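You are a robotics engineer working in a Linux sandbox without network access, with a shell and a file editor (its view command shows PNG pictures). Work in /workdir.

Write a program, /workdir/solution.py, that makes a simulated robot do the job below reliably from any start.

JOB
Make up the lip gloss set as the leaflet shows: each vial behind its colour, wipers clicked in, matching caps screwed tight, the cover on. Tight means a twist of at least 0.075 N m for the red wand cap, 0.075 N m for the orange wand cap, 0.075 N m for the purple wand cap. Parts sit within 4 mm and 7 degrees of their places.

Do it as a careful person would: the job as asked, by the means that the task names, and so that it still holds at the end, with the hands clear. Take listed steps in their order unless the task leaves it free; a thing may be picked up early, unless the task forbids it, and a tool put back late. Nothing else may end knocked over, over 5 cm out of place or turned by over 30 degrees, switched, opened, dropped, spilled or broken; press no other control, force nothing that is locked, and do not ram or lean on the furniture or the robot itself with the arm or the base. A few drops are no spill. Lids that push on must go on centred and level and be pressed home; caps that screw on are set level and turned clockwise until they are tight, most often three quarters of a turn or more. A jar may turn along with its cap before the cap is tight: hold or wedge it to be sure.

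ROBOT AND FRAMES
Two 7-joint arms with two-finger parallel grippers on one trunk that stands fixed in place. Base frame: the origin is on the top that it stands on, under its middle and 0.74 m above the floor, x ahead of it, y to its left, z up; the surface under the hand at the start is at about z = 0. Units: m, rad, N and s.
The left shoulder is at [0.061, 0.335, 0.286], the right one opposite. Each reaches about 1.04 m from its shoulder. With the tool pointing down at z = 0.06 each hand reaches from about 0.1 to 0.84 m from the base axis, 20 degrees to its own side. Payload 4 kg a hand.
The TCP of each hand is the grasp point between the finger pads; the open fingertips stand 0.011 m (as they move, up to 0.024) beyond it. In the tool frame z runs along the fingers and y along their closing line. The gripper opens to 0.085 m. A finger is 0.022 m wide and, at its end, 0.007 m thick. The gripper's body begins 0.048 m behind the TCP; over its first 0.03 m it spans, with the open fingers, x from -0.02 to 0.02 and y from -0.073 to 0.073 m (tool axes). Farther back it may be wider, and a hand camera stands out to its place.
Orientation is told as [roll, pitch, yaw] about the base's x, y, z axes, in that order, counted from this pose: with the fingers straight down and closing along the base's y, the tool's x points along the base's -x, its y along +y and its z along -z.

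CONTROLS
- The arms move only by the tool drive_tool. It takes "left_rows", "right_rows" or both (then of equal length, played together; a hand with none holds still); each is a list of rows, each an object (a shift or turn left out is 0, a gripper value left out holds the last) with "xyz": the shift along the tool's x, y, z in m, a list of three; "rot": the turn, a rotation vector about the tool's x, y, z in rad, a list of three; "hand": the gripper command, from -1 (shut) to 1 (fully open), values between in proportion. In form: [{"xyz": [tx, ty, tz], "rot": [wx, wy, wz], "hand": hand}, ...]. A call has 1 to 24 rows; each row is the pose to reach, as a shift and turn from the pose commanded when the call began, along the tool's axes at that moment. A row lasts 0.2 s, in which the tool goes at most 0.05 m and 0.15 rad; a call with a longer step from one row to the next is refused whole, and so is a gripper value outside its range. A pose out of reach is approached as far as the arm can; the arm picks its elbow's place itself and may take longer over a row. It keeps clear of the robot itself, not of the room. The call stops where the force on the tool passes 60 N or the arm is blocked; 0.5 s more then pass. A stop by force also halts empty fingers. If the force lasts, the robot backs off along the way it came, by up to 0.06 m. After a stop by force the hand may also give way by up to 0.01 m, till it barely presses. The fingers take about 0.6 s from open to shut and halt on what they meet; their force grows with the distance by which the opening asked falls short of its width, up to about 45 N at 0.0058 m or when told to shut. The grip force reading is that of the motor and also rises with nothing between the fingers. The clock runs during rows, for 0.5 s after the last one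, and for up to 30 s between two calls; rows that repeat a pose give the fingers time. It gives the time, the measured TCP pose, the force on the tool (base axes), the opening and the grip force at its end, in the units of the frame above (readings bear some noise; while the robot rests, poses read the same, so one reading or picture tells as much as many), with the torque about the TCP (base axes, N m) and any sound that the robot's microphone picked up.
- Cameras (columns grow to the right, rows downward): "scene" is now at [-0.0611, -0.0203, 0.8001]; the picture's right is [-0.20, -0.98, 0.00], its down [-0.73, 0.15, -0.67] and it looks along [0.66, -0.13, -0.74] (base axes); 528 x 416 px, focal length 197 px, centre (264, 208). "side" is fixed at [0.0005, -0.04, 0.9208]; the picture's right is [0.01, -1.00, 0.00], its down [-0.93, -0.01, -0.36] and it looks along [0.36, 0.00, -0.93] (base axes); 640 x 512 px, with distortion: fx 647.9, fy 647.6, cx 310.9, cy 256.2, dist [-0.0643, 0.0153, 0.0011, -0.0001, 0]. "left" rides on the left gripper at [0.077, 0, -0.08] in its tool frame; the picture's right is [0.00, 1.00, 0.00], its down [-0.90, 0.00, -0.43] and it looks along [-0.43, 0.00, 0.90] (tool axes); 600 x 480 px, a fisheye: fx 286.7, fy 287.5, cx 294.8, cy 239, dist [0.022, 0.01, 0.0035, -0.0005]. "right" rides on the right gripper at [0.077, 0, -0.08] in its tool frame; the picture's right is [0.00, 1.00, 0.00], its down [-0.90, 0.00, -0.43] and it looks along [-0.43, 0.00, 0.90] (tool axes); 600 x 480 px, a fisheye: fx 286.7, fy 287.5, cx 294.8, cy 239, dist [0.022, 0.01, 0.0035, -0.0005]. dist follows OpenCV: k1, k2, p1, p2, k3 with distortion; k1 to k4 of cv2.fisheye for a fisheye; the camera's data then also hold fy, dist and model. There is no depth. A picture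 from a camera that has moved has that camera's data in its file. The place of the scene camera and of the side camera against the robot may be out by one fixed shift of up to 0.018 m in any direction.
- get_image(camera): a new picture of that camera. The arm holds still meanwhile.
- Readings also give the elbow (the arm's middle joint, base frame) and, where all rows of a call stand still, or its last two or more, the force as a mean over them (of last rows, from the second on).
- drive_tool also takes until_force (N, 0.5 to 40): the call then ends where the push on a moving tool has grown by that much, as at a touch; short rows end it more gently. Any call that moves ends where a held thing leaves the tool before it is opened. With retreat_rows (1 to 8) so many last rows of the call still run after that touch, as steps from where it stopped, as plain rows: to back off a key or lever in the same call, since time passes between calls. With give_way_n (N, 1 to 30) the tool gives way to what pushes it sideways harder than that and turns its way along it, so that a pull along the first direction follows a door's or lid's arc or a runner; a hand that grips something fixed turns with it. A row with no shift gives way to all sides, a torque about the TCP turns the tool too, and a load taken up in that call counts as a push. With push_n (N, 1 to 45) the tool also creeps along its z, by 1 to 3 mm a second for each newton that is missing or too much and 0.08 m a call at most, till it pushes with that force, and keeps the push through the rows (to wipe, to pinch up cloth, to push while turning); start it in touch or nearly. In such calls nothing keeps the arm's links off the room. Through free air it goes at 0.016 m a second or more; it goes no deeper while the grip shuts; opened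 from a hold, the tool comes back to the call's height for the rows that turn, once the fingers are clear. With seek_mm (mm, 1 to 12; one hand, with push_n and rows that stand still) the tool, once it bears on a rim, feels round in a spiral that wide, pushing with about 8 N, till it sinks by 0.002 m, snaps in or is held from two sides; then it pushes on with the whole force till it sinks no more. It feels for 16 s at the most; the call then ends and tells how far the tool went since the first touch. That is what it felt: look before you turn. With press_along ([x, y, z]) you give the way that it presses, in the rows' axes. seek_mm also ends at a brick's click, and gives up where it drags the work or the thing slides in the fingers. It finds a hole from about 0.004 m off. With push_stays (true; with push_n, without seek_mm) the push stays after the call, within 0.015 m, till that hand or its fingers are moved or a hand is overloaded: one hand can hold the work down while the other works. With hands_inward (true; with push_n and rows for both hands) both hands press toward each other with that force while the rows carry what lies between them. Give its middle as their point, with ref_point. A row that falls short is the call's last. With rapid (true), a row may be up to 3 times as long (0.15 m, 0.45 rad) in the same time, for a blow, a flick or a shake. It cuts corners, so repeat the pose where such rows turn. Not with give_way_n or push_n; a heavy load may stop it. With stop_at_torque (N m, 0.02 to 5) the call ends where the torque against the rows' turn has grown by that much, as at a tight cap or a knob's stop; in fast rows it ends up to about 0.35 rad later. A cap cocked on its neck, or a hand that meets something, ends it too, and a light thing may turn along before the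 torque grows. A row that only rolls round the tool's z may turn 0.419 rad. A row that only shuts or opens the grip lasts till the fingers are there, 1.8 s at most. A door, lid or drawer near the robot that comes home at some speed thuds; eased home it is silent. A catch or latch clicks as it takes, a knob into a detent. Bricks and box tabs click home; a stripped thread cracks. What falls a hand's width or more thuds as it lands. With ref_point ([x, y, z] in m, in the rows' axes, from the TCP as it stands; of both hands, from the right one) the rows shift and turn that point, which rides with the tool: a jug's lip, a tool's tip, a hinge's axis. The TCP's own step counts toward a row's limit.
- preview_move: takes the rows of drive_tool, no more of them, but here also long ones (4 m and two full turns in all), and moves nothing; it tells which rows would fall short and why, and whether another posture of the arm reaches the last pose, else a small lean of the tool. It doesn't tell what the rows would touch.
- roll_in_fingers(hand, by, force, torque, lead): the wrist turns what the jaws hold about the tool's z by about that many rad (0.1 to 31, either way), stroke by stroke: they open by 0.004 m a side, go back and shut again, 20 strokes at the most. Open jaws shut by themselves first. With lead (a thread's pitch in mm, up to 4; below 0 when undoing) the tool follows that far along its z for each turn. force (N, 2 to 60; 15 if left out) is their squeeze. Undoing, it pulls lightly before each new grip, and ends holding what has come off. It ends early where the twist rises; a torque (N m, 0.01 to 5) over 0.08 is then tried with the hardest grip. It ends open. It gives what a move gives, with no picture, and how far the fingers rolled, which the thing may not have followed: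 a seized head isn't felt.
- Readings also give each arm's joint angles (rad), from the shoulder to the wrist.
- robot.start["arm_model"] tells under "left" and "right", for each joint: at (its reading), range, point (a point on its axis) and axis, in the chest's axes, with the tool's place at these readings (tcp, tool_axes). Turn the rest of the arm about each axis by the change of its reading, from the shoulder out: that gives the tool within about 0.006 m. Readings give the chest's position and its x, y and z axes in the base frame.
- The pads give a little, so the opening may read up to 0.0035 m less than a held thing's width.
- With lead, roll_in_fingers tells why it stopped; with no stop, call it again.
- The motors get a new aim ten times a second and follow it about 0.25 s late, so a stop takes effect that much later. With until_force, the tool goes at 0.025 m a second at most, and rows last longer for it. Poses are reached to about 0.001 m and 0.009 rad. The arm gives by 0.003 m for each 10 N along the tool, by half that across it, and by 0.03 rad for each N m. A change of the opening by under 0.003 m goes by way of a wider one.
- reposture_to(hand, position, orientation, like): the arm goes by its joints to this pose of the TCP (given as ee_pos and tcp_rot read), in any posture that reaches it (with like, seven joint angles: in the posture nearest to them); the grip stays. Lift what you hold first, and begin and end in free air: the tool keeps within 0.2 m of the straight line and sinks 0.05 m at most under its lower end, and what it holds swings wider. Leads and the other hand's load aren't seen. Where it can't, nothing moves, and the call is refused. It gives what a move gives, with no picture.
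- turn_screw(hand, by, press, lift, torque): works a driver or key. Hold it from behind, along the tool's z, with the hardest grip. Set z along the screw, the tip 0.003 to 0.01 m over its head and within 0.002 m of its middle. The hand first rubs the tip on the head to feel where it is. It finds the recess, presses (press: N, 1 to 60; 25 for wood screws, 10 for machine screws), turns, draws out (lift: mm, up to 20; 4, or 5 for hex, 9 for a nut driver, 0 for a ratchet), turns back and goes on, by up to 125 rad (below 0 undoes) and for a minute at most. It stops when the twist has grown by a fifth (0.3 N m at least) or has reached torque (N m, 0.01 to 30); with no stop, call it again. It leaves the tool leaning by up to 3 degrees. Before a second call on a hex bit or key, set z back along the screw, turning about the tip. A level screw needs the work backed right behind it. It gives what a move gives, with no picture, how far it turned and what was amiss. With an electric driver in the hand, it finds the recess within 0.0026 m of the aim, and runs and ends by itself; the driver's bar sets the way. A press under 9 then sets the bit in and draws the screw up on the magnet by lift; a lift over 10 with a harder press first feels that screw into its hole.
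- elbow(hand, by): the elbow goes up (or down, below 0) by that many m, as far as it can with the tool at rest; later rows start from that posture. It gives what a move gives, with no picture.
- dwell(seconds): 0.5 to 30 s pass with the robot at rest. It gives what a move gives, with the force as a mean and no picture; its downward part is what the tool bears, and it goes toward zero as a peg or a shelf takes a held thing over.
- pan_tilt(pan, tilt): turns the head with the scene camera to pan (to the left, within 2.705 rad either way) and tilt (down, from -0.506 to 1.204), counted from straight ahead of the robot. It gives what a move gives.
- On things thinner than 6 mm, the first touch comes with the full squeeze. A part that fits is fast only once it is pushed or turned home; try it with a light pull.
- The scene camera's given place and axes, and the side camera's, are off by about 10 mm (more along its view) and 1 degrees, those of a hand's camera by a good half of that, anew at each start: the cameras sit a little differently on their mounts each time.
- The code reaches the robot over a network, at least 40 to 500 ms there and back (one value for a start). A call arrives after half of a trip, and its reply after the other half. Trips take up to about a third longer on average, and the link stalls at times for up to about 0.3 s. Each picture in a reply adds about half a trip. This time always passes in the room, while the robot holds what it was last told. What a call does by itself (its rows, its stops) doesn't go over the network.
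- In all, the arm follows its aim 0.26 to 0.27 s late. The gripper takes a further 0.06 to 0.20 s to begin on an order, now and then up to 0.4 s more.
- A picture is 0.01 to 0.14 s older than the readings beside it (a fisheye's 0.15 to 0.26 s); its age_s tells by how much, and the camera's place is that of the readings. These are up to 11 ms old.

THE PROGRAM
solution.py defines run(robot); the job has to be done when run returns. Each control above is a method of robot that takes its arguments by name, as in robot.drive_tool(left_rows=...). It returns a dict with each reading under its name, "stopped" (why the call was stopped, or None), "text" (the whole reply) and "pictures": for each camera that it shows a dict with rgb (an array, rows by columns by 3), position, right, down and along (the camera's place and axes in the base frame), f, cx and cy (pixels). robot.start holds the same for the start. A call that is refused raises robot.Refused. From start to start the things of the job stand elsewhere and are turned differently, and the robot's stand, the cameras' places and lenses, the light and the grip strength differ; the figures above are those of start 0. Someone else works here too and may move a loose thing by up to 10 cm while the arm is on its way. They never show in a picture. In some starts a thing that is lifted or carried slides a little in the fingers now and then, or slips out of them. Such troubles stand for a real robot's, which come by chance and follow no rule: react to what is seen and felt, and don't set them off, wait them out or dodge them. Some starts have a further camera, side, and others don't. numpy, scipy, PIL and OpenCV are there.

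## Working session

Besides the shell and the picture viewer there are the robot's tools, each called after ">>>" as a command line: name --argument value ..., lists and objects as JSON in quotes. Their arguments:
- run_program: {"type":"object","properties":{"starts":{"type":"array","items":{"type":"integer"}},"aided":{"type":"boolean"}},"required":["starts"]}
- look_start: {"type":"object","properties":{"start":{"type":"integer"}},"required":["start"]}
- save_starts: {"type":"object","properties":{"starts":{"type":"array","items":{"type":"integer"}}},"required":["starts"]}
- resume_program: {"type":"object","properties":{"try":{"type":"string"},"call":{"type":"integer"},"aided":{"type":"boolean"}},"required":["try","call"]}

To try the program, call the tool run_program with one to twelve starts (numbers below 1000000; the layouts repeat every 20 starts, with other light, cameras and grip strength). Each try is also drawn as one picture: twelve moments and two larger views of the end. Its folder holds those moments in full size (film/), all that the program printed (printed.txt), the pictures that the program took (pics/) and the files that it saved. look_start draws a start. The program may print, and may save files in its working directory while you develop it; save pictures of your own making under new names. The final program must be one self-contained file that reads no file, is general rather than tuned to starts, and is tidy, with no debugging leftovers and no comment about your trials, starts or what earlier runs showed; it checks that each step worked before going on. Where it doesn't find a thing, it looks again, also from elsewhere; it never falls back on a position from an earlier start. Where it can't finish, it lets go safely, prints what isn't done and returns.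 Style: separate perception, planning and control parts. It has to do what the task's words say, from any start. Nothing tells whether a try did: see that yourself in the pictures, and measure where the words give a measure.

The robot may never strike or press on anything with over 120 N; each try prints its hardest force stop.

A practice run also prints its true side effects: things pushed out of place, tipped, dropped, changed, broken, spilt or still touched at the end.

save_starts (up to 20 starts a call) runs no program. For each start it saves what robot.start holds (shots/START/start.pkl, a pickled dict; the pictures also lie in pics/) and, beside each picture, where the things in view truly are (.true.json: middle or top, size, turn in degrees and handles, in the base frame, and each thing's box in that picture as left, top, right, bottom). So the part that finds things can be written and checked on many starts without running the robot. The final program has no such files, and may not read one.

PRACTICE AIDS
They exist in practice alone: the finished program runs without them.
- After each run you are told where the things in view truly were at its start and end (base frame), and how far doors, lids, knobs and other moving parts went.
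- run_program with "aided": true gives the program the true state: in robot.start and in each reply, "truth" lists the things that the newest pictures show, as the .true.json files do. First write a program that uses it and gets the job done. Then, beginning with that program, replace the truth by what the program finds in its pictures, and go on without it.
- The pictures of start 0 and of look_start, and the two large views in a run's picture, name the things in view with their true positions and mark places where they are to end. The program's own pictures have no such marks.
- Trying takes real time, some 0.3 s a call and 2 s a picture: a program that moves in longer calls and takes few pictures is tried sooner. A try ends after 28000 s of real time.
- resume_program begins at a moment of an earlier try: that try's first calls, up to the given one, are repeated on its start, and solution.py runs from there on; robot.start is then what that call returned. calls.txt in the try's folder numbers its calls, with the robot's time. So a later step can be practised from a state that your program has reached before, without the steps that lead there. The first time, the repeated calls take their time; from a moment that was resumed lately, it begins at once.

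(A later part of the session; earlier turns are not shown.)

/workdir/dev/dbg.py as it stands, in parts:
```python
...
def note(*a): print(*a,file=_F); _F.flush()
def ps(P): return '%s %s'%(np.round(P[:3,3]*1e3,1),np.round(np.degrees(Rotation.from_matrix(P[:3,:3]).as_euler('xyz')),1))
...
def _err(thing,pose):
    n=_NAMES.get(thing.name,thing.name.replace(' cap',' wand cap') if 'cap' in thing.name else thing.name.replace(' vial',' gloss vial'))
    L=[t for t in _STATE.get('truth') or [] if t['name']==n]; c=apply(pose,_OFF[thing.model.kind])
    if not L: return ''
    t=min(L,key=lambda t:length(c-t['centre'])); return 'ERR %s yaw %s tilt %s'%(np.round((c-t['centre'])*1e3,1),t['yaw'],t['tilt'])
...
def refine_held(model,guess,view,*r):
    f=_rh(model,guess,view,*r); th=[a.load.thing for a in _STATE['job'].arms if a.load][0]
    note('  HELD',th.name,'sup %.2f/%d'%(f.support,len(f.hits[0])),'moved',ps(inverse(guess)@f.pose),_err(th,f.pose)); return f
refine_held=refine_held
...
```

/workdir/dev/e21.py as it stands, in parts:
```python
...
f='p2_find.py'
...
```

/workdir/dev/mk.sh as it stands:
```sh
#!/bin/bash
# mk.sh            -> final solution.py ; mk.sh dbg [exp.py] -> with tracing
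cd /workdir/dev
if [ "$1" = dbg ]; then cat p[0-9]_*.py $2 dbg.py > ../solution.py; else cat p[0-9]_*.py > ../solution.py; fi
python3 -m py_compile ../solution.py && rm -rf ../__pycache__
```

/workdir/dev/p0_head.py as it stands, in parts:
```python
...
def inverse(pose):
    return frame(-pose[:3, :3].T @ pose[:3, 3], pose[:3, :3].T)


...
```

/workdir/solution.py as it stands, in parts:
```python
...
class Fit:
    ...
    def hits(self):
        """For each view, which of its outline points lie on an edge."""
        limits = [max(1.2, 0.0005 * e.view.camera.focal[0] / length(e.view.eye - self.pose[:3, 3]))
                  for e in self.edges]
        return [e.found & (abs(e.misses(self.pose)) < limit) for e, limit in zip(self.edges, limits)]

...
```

```bash
cd /workdir/dev && python3 - <<'E'
s=open('dbg.py').read()
s=s.replace("""    note('  HELD',th.name,'sup %.2f/%d'%(f.support,len(f.hits[0])),'moved',ps(inverse(guess)@f.pose),_err(th,f.pose)); return f""","""    note('  HELD',th.name,'moved',ps(inverse(guess)@f),_err(th,f)); return f""")
open('dbg.py','w').write(s)
E
./mk.sh; grep -c _STATE ../solution.py; awk 'length>120' ../solution.py | wc -l; python3 -m pyflakes ../solution.py 2>&1 | head; python3 - <<'E'
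import ast,re
src=open('/workdir/solution.py').read()
t=ast.parse(src)
names=set()
for n in ast.walk(t):
    if isinstance(n,(ast.FunctionDef,ast.ClassDef)): names.add(n.name)
for n in t.body:
    if isinstance(n,ast.Assign):
        for x in ast.walk(n.targets[0]):
            if isinstance(x,ast.Name): names.add(x.id)
    if isinstance(n,(ast.Import,ast.ImportFrom)):
        for a in n.names: names.add((a.asname or a.name).split('.')[0])
print([n for n in names if len(re.findall(r'\b'+re.escape(n)+r'\b',src))<2])
E
cat p0_head.py p3_scene.py
```

```text
0
0
python3.13: No module named pyflakes
[]
"""Make up the lip gloss set: vials into the stand, wipers clicked in, caps screwed tight, cover on.

Perception fits the parts' outlines to pictures of the hand cameras, whose mounts are calibrated
on the stand.  Planning chooses the hand, the grasp and the path.  Control drives the arms.
The job ties them together and checks each step by sight and by touch.

Poses are 4 x 4 matrices in the base frame; units are m, rad and N.
"""
import copy
import itertools
from contextlib import contextmanager, suppress
from dataclasses import dataclass, replace
from functools import cached_property, partial

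import cv2
import numpy as np
from scipy.ndimage import gaussian_filter1d
from scipy.spatial.transform import Rotation

# ======================================================================================
# Dimensions
# ======================================================================================

COLOURS = ("red", "orange", "purple")
SIDES = ("left", "right")

BOARD_TOP = 0.009
BOARD_RIM = 0.007
VIAL_FELT_HALF = (0.093, 0.073)
WAND_FELT_HALF = (0.093, 0.083)
PEGS = ((-0.055, 0.038), (0.0, 0.038), (0.055, 0.038))
PEG_RADIUS = 0.002
PEG_TOP = 0.017
RACK_TOP = 0.064
RACK_CORNERS = ((-0.078, -0.060, 0.0), (0.078, -0.030, RACK_TOP))

LEAFLET_HALF = 0.21
LEAFLET_HEIGHT = 0.305
LEAFLET_LEAN = np.radians(30)
LEAFLET_DEPTH = 0.193

STAND_HALF = (0.062, 0.018)
STAND_TOP = 0.030
PLINTH_HALF = (0.069, 0.025)
PLINTH_TOP = 0.012
SOCKET_HALF = 0.0115
SOCKET_FLOOR = 0.013
SOCKETS = (-0.042, 0.0, 0.042)
LABEL_LEVEL = 0.020

VIAL_HALF = 0.0109
VIAL_SHOULDER = 0.060
VIAL_HEIGHT = 0.070
NECK_RADIUS = 0.0074
NECK_BORE = 0.0058

WIPER_RADIUS = 0.0072
WIPER_BORE = 0.0045
WIPER_BODY = 0.0056
WIPER_FOOT = 0.0037
WIPER_TAPER = 0.0071
WIPER_FLANGE = 0.0122
WIPER_HEIGHT = 0.015
WIPER_SEAT = 0.058

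CAP_RADIUS = 0.0109
CAP_HEIGHT = 0.0306
CAP_BAND = 0.004
CAP_RESTING = 0.0656
CAP_SEAT = 0.0604
THREAD_PITCH = 0.003
WAND_RADIUS = 0.0019
WAND_LENGTH = 0.050

COVER_HALF = (0.065, 0.021)
COVER_HEIGHT = 0.098
COVER_WALL = 0.002
BADGE_RADIUS = 0.009

FULL_OPENING = 0.085
CAMERA_PLACE = (0.077, 0.0, -0.080)
CAMERA_PITCH = np.radians(25.5)

# ======================================================================================
# Geometry
# ======================================================================================

UP = np.array([0.0, 0.0, 1.0])
TOOL_DOWN = np.diag([-1.0, 1.0, -1.0, 1.0])


def frame(position=(0, 0, 0), rotation=np.eye(3)):
    pose = np.eye(4)
    pose[:3, :3], pose[:3, 3] = rotation, position
    return pose


def shift(x=0.0, y=0.0, z=0.0):
    return frame((x, y, z))


def turn(x=0.0, y=0.0, z=0.0):
    """The turn by a rotation vector."""
    return frame(rotation=Rotation.from_rotvec([x, y, z]).as_matrix())


def inverse(pose):
    return frame(-pose[:3, :3].T @ pose[:3, 3], pose[:3, :3].T)


def apply(pose, points):
    return np.asarray(points, float) @ pose[:3, :3].T + pose[:3, 3]


def rotation_vector(pose):
    return Rotation.from_matrix(pose[:3, :3]).as_rotvec()


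def nudged(pose, step):
    """The pose after a shift and a turn (six numbers) along its own axes."""
    return pose @ shift(*step[:3]) @ turn(*step[3:])


def raised(pose, height):
    return shift(z=height) @ pose


def heading(pose):
    return np.arctan2(pose[1, 0], pose[0, 0])


def tilt(pose):
    return np.arccos(np.clip(pose[2, 2], -1, 1))


def fall_line(pose):
    """The heading toward which a tilted pose leans."""
    return np.arctan2(pose[1, 2], pose[0, 2] + 1e-6)


def on_table(pose):
    return shift(*pose[:2, 3]) @ turn(z=heading(pose))


def length(vectors):
    return np.linalg.norm(vectors, axis=-1)


def unit(vectors):
    return vectors / (length(vectors)[..., None] + 1e-12)


def ramp(values, low, high):
    return np.clip((values - low) / (high - low), 0, 1)


def tool_pose(position, yaw=0.0, lean=0.0, roll=0.0):
    """A tool pose counted from straight down; a positive lean brings the camera on top."""
    return frame(position, Rotation.from_euler("xyz", [roll, lean, yaw]).as_matrix()) @ TOOL_DOWN


def tool_angles(pose):
    """Yaw, lean and roll of a tool pose."""
    return Rotation.from_matrix((pose @ TOOL_DOWN)[:3, :3]).as_euler("xyz")[::-1]


def fingertip_reach(opening):
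    """How far the fingertips stand beyond the TCP; they swing forward as the gripper shuts."""
    return 0.024 - 0.057 + np.sqrt(0.057 ** 2 - (opening / 2 - 0.006) ** 2)


@dataclass
class Box:
    """A box between two corners that are given in its own frame."""
    pose: np.ndarray
    low: tuple
    high: tuple

    def moved(self, pose):
        return Box(pose @ self.pose, self.low, self.high)

    def grown(self, margin):
        return Box(self.pose, np.subtract(self.low, margin), np.add(self.high, margin))

    def corners(self):
        return apply(self.pose, list(itertools.product(*zip(self.low, self.high))))

    def distance(self, points):
        """Distance of each point from the box, below zero inside it."""
        local = apply(inverse(self.pose), points)
        beyond = np.maximum(np.subtract(self.low, local), local - self.high)
        return length(np.maximum(beyond, 0)) + np.minimum(beyond.max(-1), 0)

    def hides(self, eye, points):
        """For each point, whether the box lies between it and the eye."""
        to_local = inverse(self.pose)
        start = apply(to_local, eye)
        way = apply(to_local, points) - start + 1e-12
        first, second = (self.low - start) / way, (self.high - start) / way
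        enter, leave = np.minimum(first, second).max(-1), np.maximum(first, second).min(-1)
        return (enter < leave) & (enter < 1) & (leave > 0)


def block(half_x, half_y, bottom, top):
    return Box(np.eye(4), (-half_x, -half_y, bottom), (half_x, half_y, top))


def circle(radius, z, count=28):
    angles = np.linspace(0, 2 * np.pi, count, endpoint=False)
    return np.c_[radius * np.cos(angles), radius * np.sin(angles), np.full(count, z)]


def rectangle(half_x, half_y, z, x=0.0):
    return np.array([(x + i * half_x, j * half_y, z) for i, j in ((1, 1), (-1, 1), (-1, -1), (1, -1))])


def cylinder(radius, bottom, top):
    return np.r_[circle(radius, bottom), circle(radius, top)]


def bevelled(box, bevel):
    """The corners of a box whose edges are cut back."""
    insets = bevel * (1 - np.eye(3))
    return np.concatenate([Box(box.pose, box.low + inset, box.high - inset).corners() for inset in insets])


def lattice(*axes):
    return np.array(list(itertools.product(*axes)), float)


def spins(count):
    """Evenly spaced turns about the z axis."""
    return [turn(z=2 * np.pi * k / count) for k in range(count)]


def finger_boxes(opening):
    """The fingers and the gripper's palm, in the tool frame."""
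    gap, tip = opening / 2, fingertip_reach(opening)
    finger = [((-0.011, gap, tip - 0.038), (0.011, gap + 0.008, tip)),
              ((-0.011, gap + 0.008, tip - 0.038), (0.011, gap + 0.016, tip - 0.018)),
              ((-0.019, gap + 0.002, -0.048), (0.019, gap + 0.036, tip - 0.036))]
    boxes = [Box(spin, *corners) for spin in spins(2) for corners in finger]
    return boxes + [block(0.02, 0.073, -0.078, -0.048)]


# ======================================================================================
# Perception: what is known of the scene
# ======================================================================================

NEAREST_LEAFLET = shift(0.33, -0.04)
TALLEST_PART = 0.115
COVER_ON_END = 0.15


@dataclass(eq=False)
class Thing:
    """A thing with its pose, which is None while it is lost or held, and the views that showed it."""
    name: str
    model: Model
    pose: np.ndarray = None
    views: tuple = ()
    last_place: tuple = (0.3, 0.0, 0.0)
    last_axis: tuple = (1.0, 0.0, 0.0)
    doubted_at: np.ndarray = None

    @property
    def middle(self):
        return apply(self.pose, self.model.standing.middle)

    @property
    def boxes(self):
        return [box.moved(self.pose) for box in self.model.boxes]

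    @property
    def top(self):
        return max(box.corners()[:, 2].max() for box in self.boxes)

    @property
    def landmarks(self):
        """Its middle and its highest corners, which a good view of the thing shows."""
        corners = self.boxes[0].corners()
        return np.r_[corners[np.argsort(corners[:, 2])[4:]], [self.middle]]

    def turn_round(self):
        """Swap the front and the back, which its outline does not tell apart."""
        self.pose = self.pose @ turn(z=np.pi)
        self.last_axis = self.pose[:3, 0]


def room_boxes(leaflet):
    """The robot's fixed parts, the shelf over the leaflet, the walls behind it and to its left,
    and a safety margin round all of it but its foot."""
    x, y = leaflet[:2, 3]
    shoulders = [block(0.055, 0.055, 0, 0.34).moved(shift(0.061, side * 0.335)) for side in (1, -1)]
    corners = [((-0.2, -0.045, 0), (0.05, 0.045, 0.9)), ((x - 0.02, -1, 0.64), (1, 1, 1)),
               ((x + 0.22, -1, 0), (1, 1, 1)), ((-1, y + 0.60, 0), (1, 1, 1))]
    margin = block(0, LEAFLET_HALF, 0.07, LEAFLET_HEIGHT).grown(0.013).moved(leaflet @ turn(y=LEAFLET_LEAN))
    return [*shoulders, *(Box(np.eye(4), low, high) for low, high in corners), margin]


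class Scene:
    """The things of the job, kept up to date from views."""

    def __init__(self):
        pegs = [block(PEG_RADIUS, PEG_RADIUS, 0, PEG_TOP).moved(shift(*peg)) for peg in PEGS]
        self.leaflet = Thing("leaflet", leaflet_model(), NEAREST_LEAFLET)
        self.stand = Thing("stand", stand_model())
        self.vials = {colour: Thing(f"{colour} vial", vial_model(colour)) for colour in COLOURS}
        self.wipers = {colour: Thing("wiper", wiper_model()) for colour in COLOURS}
        self.caps = {colour: Thing(f"{colour} cap", cap_model(colour)) for colour in COLOURS}
        self.cover = Thing("cover", cover_model())
        self.vial_board = Thing("vial board", board_model(VIAL_FELT_HALF, *pegs))
        self.wand_board = Thing("wand board", board_model(WAND_FELT_HALF, Box(np.eye(4), *RACK_CORNERS)))
        self.parts = [*self.vials.values(), *self.caps.values(), *self.wipers.values(), self.cover]
        self.seated = {}

    def known(self):
        things = (self.leaflet, self.stand, *self.parts, self.vial_board, self.wand_board)
        return [thing for thing in things if (self.stand if thing in self.seated else thing).pose is not None]

    def screens(self, thing):
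        """Boxes that may hide a thing; they are wide enough to blot out its twins and the leaflet's pictures."""
        margins = {thing.name: 0.005, self.leaflet.name: 0.012}
        exempt = [thing, self.cover, *(self.seated if thing is self.stand else ())]
        return [box.grown(margins.get(other.name, 0.0005)) for other in self.known() if other not in exempt
                for box in other.boxes if box.high[2] > BOARD_TOP]

    def skyline(self, held):
        """The height that no resting part rises above.  A cover that has got lost may be standing on its end."""
        lost = self.cover.views and self.cover.pose is None and self.cover not in held
        tops = [part.top for part in self.parts if part.pose is not None]
        return max([COVER_ON_END if lost else TALLEST_PART, *tops])

    def put(self, thing, pose, views=()):
        """Note a thing's pose; what is seated in the stand moves with it."""
        if thing.model.symmetry == 2 and thing.last_axis @ pose[:3, 0] < 0:
            pose = pose @ turn(z=np.pi)
        thing.pose = on_table(pose) if thing is self.stand else thing.model.settled(pose)
        thing.views, thing.last_place, thing.last_axis = tuple(views), thing.middle, pose[:3, 0]
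        if thing is self.stand:
            for part, seat in self.seated.items():
                part.pose = thing.pose @ seat

    def seat(self, thing, seated=True):
        """Note whether a part rides with the stand."""
        self.seated.pop(thing, None)
        if seated:
            self.seated[thing] = inverse(self.stand.pose) @ thing.pose
        self.stand.model.standing.riders = [box.grown(0.0005).moved(seat) for part, seat in self.seated.items()
                                            if part is not self.cover for box in part.model.boxes]

    def lose(self, thing):
        self.seat(thing, False)
        thing.pose = None

    def barred(self, thing):
        """Boxes in which a thing's middle can't be: the leaflet's footprint, the rack, the stand and its parts."""
        boxes = [Box(self.leaflet.pose, (0.012, -LEAFLET_HALF, -1), (LEAFLET_DEPTH, LEAFLET_HALF, 1))]
        for board in (self.vial_board, self.wand_board):
            if board is not thing and board.pose is not None:
                boxes += [box.grown(0.022 if thing is self.stand else -0.005) for box in board.boxes]
        if thing in self.parts and self.stand.pose is not None:
            boxes += [self.stand.boxes[0].grown(0.005), *(part.boxes[0].grown(-0.002) for part in self.seated)]
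        return boxes

    def locate(self, thing, views, near=None, sure=False, decoys=()):
        """Find a thing in views, outside the decoy boxes, and note its pose.  Returns whether it was found."""
        screens, barred = [*self.screens(thing), *decoys], [*self.barred(thing), *decoys]
        fit = search(thing.model, views, screens, barred, thing.pose, near)
        if fit is None or (sure and fit.support < thing.model.sure_support):
            return False
        views = [edges.view for edges in fit.edges]
        if thing is self.stand:
            fit = refine_stand(thing.model, fit.pose, views, screens)
        self.put(thing, fit.pose, views)
        return True

    def touch_up(self, thing, views):
        self.put(thing, refine(thing.model, thing.pose, views, self.screens(thing), 5).pose, views)

    def locate_all(self, views):
        self.put(self.leaflet, sight_leaflet(self.leaflet.model, views))
        for part in self.parts:
            self.locate(part, views)
        for board, parts in ((self.vial_board, self.vials), (self.wand_board, self.caps)):
            near = np.median([part.last_place for part in parts.values()], 0)
            if self.locate(board, views, near) and apply(inverse(board.pose), near)[1] > 0:
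                board.turn_round()

    def missing(self, thing, views):
        """Whether views that show a thing's place fail to show the thing there."""
        shape, screens = thing.model.shape(thing.pose), self.screens(thing)
        fit = fit_shape(shape, thing.pose, views, freedom(0.0003, 0.0003, spin=0.003), screens, 2)
        if len(np.concatenate(fit.hits)) < 16:
            return False
        best = refine_stand(thing.model, thing.pose, views, screens) if thing is self.stand else fit
        return fit.support < 0.7 * thing.model.least_support or length((best.pose - fit.pose)[:3, 3]) > 0.003

    def track(self, thing, views):
        """Find a thing again in close views, and follow the things around it that have been moved.
        Returns whether it was found."""
        for other in self.known():
            distance = length((other.middle - thing.middle)[:2])
            if other is not thing and other not in self.seated and distance < 0.17:
                beneath = other is self.stand and distance < 0.06
                if self.missing(other, views):
                    self.locate(other, views, other.middle, sure=not beneath)
                elif beneath:
                    self.touch_up(other, views)
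        self.seat(thing, False)
        return self.locate(thing, views)

    def confirm(self, thing, view):
        """Whether a new view still shows a thing in its place; if so it joins the fit of its pose.
        A doubt is not raised twice in a row where a closer look has found the thing unmoved."""
        cleared = thing.doubted_at is not None and length(thing.middle - thing.doubted_at) < 0.003
        thing.doubted_at = None
        if not self.missing(thing, [view]):
            self.touch_up(thing, [*thing.views[-4:], view])
        elif not cleared:
            thing.doubted_at = thing.middle
        return thing.doubted_at is None
```

```bash
cd /workdir/dev && cat p6_job.py
```

```text
# ======================================================================================
# The job
# ======================================================================================

ATTEMPTS = 8
SWEEP = ((0.33, 0.36, 3.1), (0.30, 0.20, 2.9), (0.27, 0.04, 2.6), (0.25, 0.04, 1.6), (0.31, 0.20, 1.6))
SEARCH_SPOTS = lattice(np.arange(0.10, 0.63, 0.13), np.arange(-0.52, 0.66, 0.13), [0.02])
HOVER = 0.014
LIFT = 0.02
PRESS_OPENING = 0.004
SCREW_OPENING = 0.032


class Worker:
    """Moves the arms about, looks at things, takes them up and sets them down."""

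    def __init__(self, robot):
        self.link = Link(robot)
        self.arms = [Arm(self.link, side) for side in SIDES]
        self.scene = Scene()
        self.planner = Planner(self.scene, self.arms)
        self.active = self.arms[0]

    def unfold(self):
        """Draw the hands back and down, out from under the shelf, and park them."""
        for arm in self.arms:
            x, y = arm.pose[:2, 3]
            arm.reposture(arm.joints, frame((min(x, 0.30), y, 0.18), arm.pose[:3, :3]))
            arm.reposture(arm.reach.posture(arm.reach.park))

    def move(self, arm, goal):
        """Rise above the parts and cross over to above a pose."""
        space = self.planner.space(arm)
        if not arm.is_at(space.aloft(arm.pose)):
            arm.glide(space.aloft(arm.aim))
        if not arm.is_at(space.aloft(goal)):
            route = space.route(arm.joints, goal)
            if route is None:
                raise Setback(f"the {arm.side} arm has no clear way")
            for joints in route:
                arm.swing(joints)

    def travel(self, arm, goal):
        if arm is not self.active:
            self.move(self.active, self.active.reach.park)
            self.active = arm
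        with self.planner.trying(goal):
            self.move(arm, goal)

    def free_arms(self):
        """The arms that may be sent to look, the active one first."""
        return [self.active] + [arm for arm in self.arms if arm is not self.active and not self.active.load]

    def look_at(self, points, screens, views, arms):
        arm, tool = self.planner.close_view(arms, points, screens, views)
        if tool is None:
            return []
        self.travel(arm, tool)
        return [arm.look()]

    def sweep(self, arm):
        """Pictures of an arm's half of the table."""
        views, side = [], np.sign(arm.reach.shoulder[1])
        for tool in [arm.reach.park] + [tool_pose((x, side * y, 0.18), side * yaw) for x, y, yaw in SWEEP]:
            self.travel(arm, tool)
            views.append(arm.look())
        return views

    def calibrate(self, arm):
        """Learn a hand camera's mount, and the stand's pose, from pictures of the stand."""
        stand, fits = self.scene.stand, []
        for tool in self.planner.calibration_views(arm):
            self.travel(arm, tool)
            fits.append(sight_stand(stand.model, arm.look(), stand.middle))
        sound = [fit for fit in fits if fit.support > stand.model.least_support]
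        pose = calibrate_mount(arm.camera, stand.model.standing, sound) if len(sound) >= 4 else None
        if pose is None:
            if sound:
                self.scene.put(stand, on_table(sound[-1].pose))
            raise Setback(f"the {arm.side} camera's pictures of the stand disagree")
        self.scene.put(stand, pose, [fit.edges[0].view for fit in sound])
        return list(stand.views)

    def sightings(self, thing):
        """Search the table for a lost thing, outward from where it was last known to be.
        Pauses at each sighting; if the search is taken up again, that one was false."""
        views, decoys, spots, centre = [], [], list(SEARCH_SPOTS), thing.last_place
        while spots:
            here = self.active.pose[:3, 3]
            spot = spots.pop(np.argmin([length(s - centre) + 0.4 * length(s - here) for s in spots]))
            near = [view for view in views if length(view.eye - spot) < 0.27 and view.shows([spot])[0]]
            if len(near) < 3:
                views = nearest_views(views, spot, count=12) + self.look_at([spot], (), near, self.free_arms())
                if len(views) > 1 and self.scene.locate(thing, nearest_views(views, spot, count=5), decoys=decoys):
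                    decoys += [box.grown(0.005) for box in thing.boxes]
                    yield
        raise Setback(f"the {thing.name} is nowhere to be seen")

    def inspect(self, thing):
        """Measure a thing's pose from close by, and catch up with changes around it."""
        sightings = self.sightings(thing)
        for _ in range(6):
            if thing.pose is None:
                next(sightings)
            expected, views = thing.middle, []
            for k in range(2 if tilt(thing.pose) < 0.1 else 3):
                arms = [self.active] if k else self.free_arms()
                views += self.look_at(thing.landmarks, self.scene.screens(thing), views, arms)
            if not (views and self.scene.track(thing, views)):
                self.scene.lose(thing)
            elif length(thing.middle - expected) < 0.03:
                return
        raise Setback(f"the {thing.name} could not be measured")

    def take(self, thing, pick):
        arm, planned = pick.arm, thing.pose
        back = shift(z=-0.04 if pick.grip.offset else 0)
        self.travel(arm, pick.tool @ back)
        with self.planner.trying(pick.tool):
            arm.set_opening(pick.grip.opening)
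            depth = thing.top - Solid(finger_boxes(arm.opening)).lowest(pick.tool @ back)
            arm.descend(raised(pick.tool @ back, depth + HOVER))
        if not self.scene.confirm(thing, arm.look()):
            raise Setback(f"the {thing.name} is no longer where it was")
        if thing.model.symmetry == 2:
            tool = thing.pose @ inverse(planned) @ pick.tool
        else:
            tool = shift(*thing.middle - apply(planned, thing.model.standing.middle)) @ pick.tool
        with self.planner.trying(pick.tool):
            for pose in (tool @ back, tool) if pick.grip.offset else (tool,):
                arm.descend(pose)
                arm.settle(pose, tolerance=0.0007)
            arm.grasp(thing, pick.grip)
        self.scene.lose(thing)
        arm.glide(raised(arm.aim, LIFT), 0.006)

    def placing(self, arm, goals):
        """The tool pose that brings the load to the first of some goals that it can be brought to."""
        load = arm.load
        for goal in goals:
            cost, tool = self.planner.placing(arm, load.thing, load.pose, load.grip.opening, goal)
            if cost < np.inf:
                return tool
        raise Setback(f"the {arm.side} hand can't bring the {load.thing.name} to its place")

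    def measure_load(self, arm, view):
        load = arm.load
        load.pose = inverse(view.tool) @ refine_held(load.thing.model, view.tool @ load.pose, view.unloaded(),
                                                     self.scene.screens(load.thing), load.overlap)

    def lower(self, arm, goal, seat):
        """Lower the load to a pose, lining it up anew just before it enters and before the close fit begins.
        Where it bumps, press on; where it sticks on a rim, feel for the way in.  A load that touches early
        and then sinks by the seat's whole depth has slid in the fingers.  Returns whether it has gone in."""
        def height():
            return arm.pose[2, 3] - tool[2, 3]

        tool, foot = goal @ inverse(arm.load.pose), arm.load.pose[:3, 3]
        stages, inside = sorted({seat.entry, seat.catch}, reverse=True), max(seat.rest, seat.catch - 0.006)
        for stage in stages:
            if arm.feel(raised(tool, stage + 0.004), step=0.004):
                break
            arm.settle(raised(tool, stage + 0.004), foot)
        early = height() - seat.entry
        for force in [seat.force] + [max(seat.force, 7)] * 2 * len(stages):
            before = height()
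            if not arm.feel(raised(arm.aim, -before - 0.011), force):
                return False
            if early > 0.006 and abs(height() - early) < 0.003:
                arm.load.pose = inverse(arm.pose) @ raised(arm.pose @ arm.load.pose, -early)
                return True
            if height() < seat.rest:
                break
            if height() > max(before - 0.0015, inside):
                arm.grope()
        return height() < inside

    def let_go(self, arm, pose):
        arm.load.thing.last_axis = pose[:3, 0]
        self.scene.put(arm.load.thing, pose)
        arm.release()

    def set_down(self, arm, goals):
        """Carry the load to one of some poses away from the stand, low if the way is clear, and leave it there."""
        tool = self.placing(arm, goals)
        goal, above = tool @ arm.load.pose, raised(tool, LIFT)
        if above[:3, 0] @ arm.aim[:3, 0] > 0.4 and self.planner.space(arm).admits(paced(arm.aim, above, 0.01), 0.005):
            with self.planner.trying(tool):
                arm.glide(above, 0.01)
        else:
            self.travel(arm, tool)
        self.lower(arm, goal, OPEN_SEAT)
        self.let_go(arm, goal)

    def hover(self, arm, seat):
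        """Hold the load just over a seat, having seen that the stand is still there.
        Returns the load's pose in the seat, turned as it is held."""
        stand = self.scene.stand
        for _ in range(3):
            tool = self.placing(arm, [raised(stand.pose @ seat.pose, seat.rest)])
            self.travel(arm, tool)
            with self.planner.trying(tool):
                bumped = arm.feel(raised(tool, seat.entry + arm.load.overlap + 0.006 - seat.rest), step=0.005)
            if not bumped:
                view = arm.look()
                self.measure_load(arm, view)
                if self.scene.confirm(stand, view.unloaded() if arm.load.thing is self.scene.cover else view):
                    held = arm.pose @ arm.load.pose
                    return max(equivalents(arm.load.thing.model, stand.pose @ seat.pose),
                               key=lambda pose: pose[:3, 0] @ held[:3, 0])
            self.inspect(stand)
        raise Setback("the stand is not where it was")

    def insert(self, arm, seat):
        part = arm.load.thing
        for _ in range(2):
            goal = self.hover(arm, seat)
            with self.planner.trying(goal @ inverse(arm.load.pose)):
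                inside = self.lower(arm, goal, seat)
            if inside:
                self.let_go(arm, raised(goal, (arm.pose @ arm.load.pose)[2, 3] - goal[2, 3]))
                self.scene.seat(part)
                return
        raise Setback(f"the {part.name} does not go in")

    def put_back(self):
        if self.active.load:
            self.set_down(self.active, self.planner.resting_places(self.active.load))

    def relocate(self, thing, places):
        """Move a thing to the first of some places that a hand can bring it to.  Returns whether there was one."""
        plan = self.planner.staging(thing, places, self.active)
        if plan:
            pick, place = plan
            self.take(thing, pick)
            self.set_down(pick.arm, [place])
        return plan is not None

    def shove(self, thing):
        """Push a fallen part into the open.  Returns whether there was a way to do so."""
        plan = self.planner.shove(thing) if tilt(thing.pose) > FALLEN else None
        if plan:
            arm, start, end = plan
            self.travel(arm, start)
            with self.planner.trying(start):
                arm.set_opening(0.0)
                arm.descend(start)
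                arm.descend(end)
            self.scene.put(thing, shift(*end[:3, 3] - start[:3, 3]) @ thing.pose)
        return plan is not None

    def rearrange(self, thing):
        """Move the stand or the cover to the nearest free place that suits it.  Returns whether there was one."""
        self.inspect(thing)
        places = self.planner.free_places(thing, turn(z=heading(thing.pose)))
        moved = self.relocate(thing, filter(self.planner.workable, places) if thing is self.scene.stand else places)
        if moved:
            self.inspect(thing)
        return moved

    def make_room(self, part):
        """Move the cover or the stand away from a part that it crowds.  Returns whether one was moved."""
        crowding = [thing for thing in (self.scene.cover, self.scene.stand)
                    if thing is not part and thing.pose is not None
                    and Solid(thing.model.boxes).gap(thing.pose, Solid(part.boxes)) < 0.02]
        return any(map(self.rearrange, crowding))

    def find_stand(self):
        if self.scene.stand.pose is None:
            self.inspect(self.scene.stand)
        return self.scene.stand

    def make_stand_workable(self):
        """Move the stand if the hands can't work on it.  Returns whether it was moved."""
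        stand = self.find_stand()
        return not self.planner.workable(stand.pose, most_cost=3.0) and self.rearrange(stand)

    def fetch(self, part, seat):
        """Take up a part so that it can be brought to a seat, if need be after turning it over or freeing it.
        Returns the arm that holds it."""
        for _ in range(6):
            goal = raised(self.scene.stand.pose @ seat.pose, seat.rest)
            pick = self.planner.pick(part, goal, self.active)
            if pick:
                self.take(part, pick)
                return pick.arm
            stopovers = (self.relocate(part, places) for places in self.planner.stopovers(part, goal))
            if not (self.make_stand_workable() or any(stopovers) or self.shove(part) or self.make_room(part)):
                break
            self.inspect(part)
        raise Setback(f"no hand can take hold of the {part.name}")

    def reach_onto(self, thing, height, opening, arms, twist=0.0):
        """Bring an empty hand straight over a seated thing.  Returns the arm and the tool pose at
        which the fingertips are at the given height."""
        choice = self.planner.overhead(thing, height, opening, arms, twist)
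        if choice is None:
            self.make_stand_workable()
            raise Setback(f"no hand can come down on the {thing.name}")
        arm, tool = choice
        self.travel(arm, tool)
        arm.set_opening(opening)
        arm.descend(raised(tool, 0.025))
        if not self.scene.confirm(self.scene.stand, arm.look()):
            raise Setback("the stand is no longer where it was")
        return arm, tool


class Job(Worker):
    """The steps of the job.  Each looks first, does what is still to do, and checks the result."""

    def __init__(self, robot):
        super().__init__(robot)
        self.views = []
        self.sockets = {}

    def steps(self):
        yield "unfold the arms", self.unfold
        yield "survey the table", self.survey
        for arm in self.arms[::-1]:
            yield f"calibrate the {arm.side} camera", lambda arm=arm: self.views.extend(self.calibrate(arm))
        yield "find the parts", lambda: self.scene.locate_all(self.views)
        yield "bring the stand within reach", self.prepare_stand
        yield "read the stand's labels", self.read_stand
        for step, words in ((self.fit_vial, "stand the {} vial behind its colour"),
                            (self.fit_wiper, "click a wiper into the {} vial"),
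                            (self.fit_cap, "screw the {} cap tight")):
            for colour in COLOURS:
                yield words.format(colour), partial(step, colour)
        yield "put the cover on", self.fit_cover

    def attempt(self, step):
        for remaining in reversed(range(ATTEMPTS)):
            try:
                self.put_back()
                return step()
            except Setback as setback:
                if not remaining:
                    raise
                print(f"Trying again: {setback}")

    def survey(self):
        """Get a first idea of where the leaflet and the stand are."""
        scene = self.scene
        self.views = [view for arm in self.arms for view in self.sweep(arm)]
        scene.leaflet.pose = sight_leaflet(scene.leaflet.model, self.views)
        fit = max((sight_stand(scene.stand.model, view) for view in self.views), key=lambda fit: fit.support)
        if fit.support < scene.stand.model.least_support:
            raise Setback("the stand is nowhere to be seen")
        scene.put(scene.stand, on_table(fit.pose))

    def prepare_stand(self):
        """Bring the stand within reach.  If it has moved, calibrate anew where the cameras see it better."""
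        self.make_stand_workable()
        if not any(view in self.views for view in self.scene.stand.views):
            for arm in self.arms[::-1]:
                self.calibrate(arm)
        self.views.clear()

    def read_stand(self):
        """Tell the stand's front from its back, and note which socket lies behind which colour."""
        stand = self.find_stand()
        views, screens = list(stand.views), self.scene.screens(stand)
        for spin in 2 * spins(2):
            for _ in range(2):
                clarity, colours = read_labels(stand.pose, views, screens)
                if clarity > 0.12:
                    self.sockets = dict(zip(colours, SOCKETS))
                    return
                stand.turn_round()
            labels = apply(stand.pose @ spin, lattice(SOCKETS, [-STAND_HALF[1] - 0.001], [LABEL_LEVEL]))
            eaves = block(*np.add(STAND_HALF, 0.005), STAND_TOP, STAND_TOP + 0.001).moved(stand.pose)
            views += self.look_at(labels, [eaves, *screens], views[-1:], self.free_arms())
        self.inspect(stand)
        raise Setback("the stand's labels can't be read")

    def install(self, part, seat):
        """Bring a part to its seat, unless it is seen there already."""
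        stand = self.find_stand()
        self.inspect(part)
        if not seat.holds(stand.pose, part.pose):
            self.insert(self.fetch(part, seat), seat)
            self.inspect(part)
        if not seat.holds(stand.pose, part.pose):
            raise Setback(f"the {part.name} is not in its place")
        self.scene.seat(part)

    def fit_vial(self, colour):
        self.install(self.scene.vials[colour], vial_seat(self.sockets[colour]))

    def fit_wiper(self, colour):
        wiper, seat, snaps = self.scene.wipers[colour], wiper_seat(self.sockets[colour]), self.link.snaps
        self.install(wiper, seat)
        arm, tool = self.reach_onto(wiper, seat.pose[2, 3] + WIPER_HEIGHT, PRESS_OPENING, self.free_arms())
        for force in (8, 16, 24):
            arm.feel(raised(tool, -0.012), force)
            home = abs(arm.pose[2, 3] - tool[2, 3]) < 0.0013
            if home and self.link.snaps > snaps:
                break
        arm.set_opening(SCREW_OPENING)
        if not home:
            raise Setback(f"the {colour} vial's wiper has not clicked in")
        wiper.pose = shift(*wiper.pose[:2, 3], seat.pose[2, 3])
        self.scene.seat(wiper)

    def fit_cap(self, colour):
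        cap, seat = self.scene.caps[colour], cap_seat(self.sockets[colour])
        self.install(cap, seat)
        arm, tool = self.reach_onto(cap, seat.pose[2, 3] + 0.019, SCREW_OPENING, self.arms[::-1], twist=1.0)
        arm.descend(tool)
        arm.settle(tool, tolerance=0.0007)
        turned = arm.spin(16.0)
        askew = cap.pose[2, 3] - turned / (2 * np.pi) * THREAD_PITCH > seat.pose[2, 3] + 0.002
        if askew:
            arm.spin(-turned - 2.0)
        tight = not askew and arm.tighten(2 * CAP_RADIUS)
        arm.set_opening(SCREW_OPENING)
        self.inspect(cap)
        if not tight or cap.pose[2, 3] > seat.pose[2, 3] + 0.0022:
            raise Setback(f"the {colour} cap is not screwed down tight")
        self.scene.seat(cap)

    def fit_cover(self):
        self.install(self.scene.cover, cover_seat())

    def withdraw(self):
        """Put back what is held and park the hand; failing that, set it down on the spot and rise."""
        try:
            self.attempt(lambda: self.move(self.active, self.active.reach.park))
        except Setback:
            with suppress(Setback):
                if self.active.load:
                    self.active.feel(raised(self.active.aim, -self.active.aim[2, 3]), step=0.004)
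                    self.active.release()
                self.active.glide(self.planner.space(self.active).aloft(self.active.aim))


def run(robot):
    job = Job(robot)
    steps = list(job.steps())
    try:
        while steps:
            job.attempt(steps[0][1])
            steps.pop(0)
    except Setback as setback:
        print(f"Stopped, as {setback}.")
    finally:
        job.withdraw()
        print(f"Still to do: {'; '.join(words for words, _ in steps)}." if steps else "The set is made up.")
```

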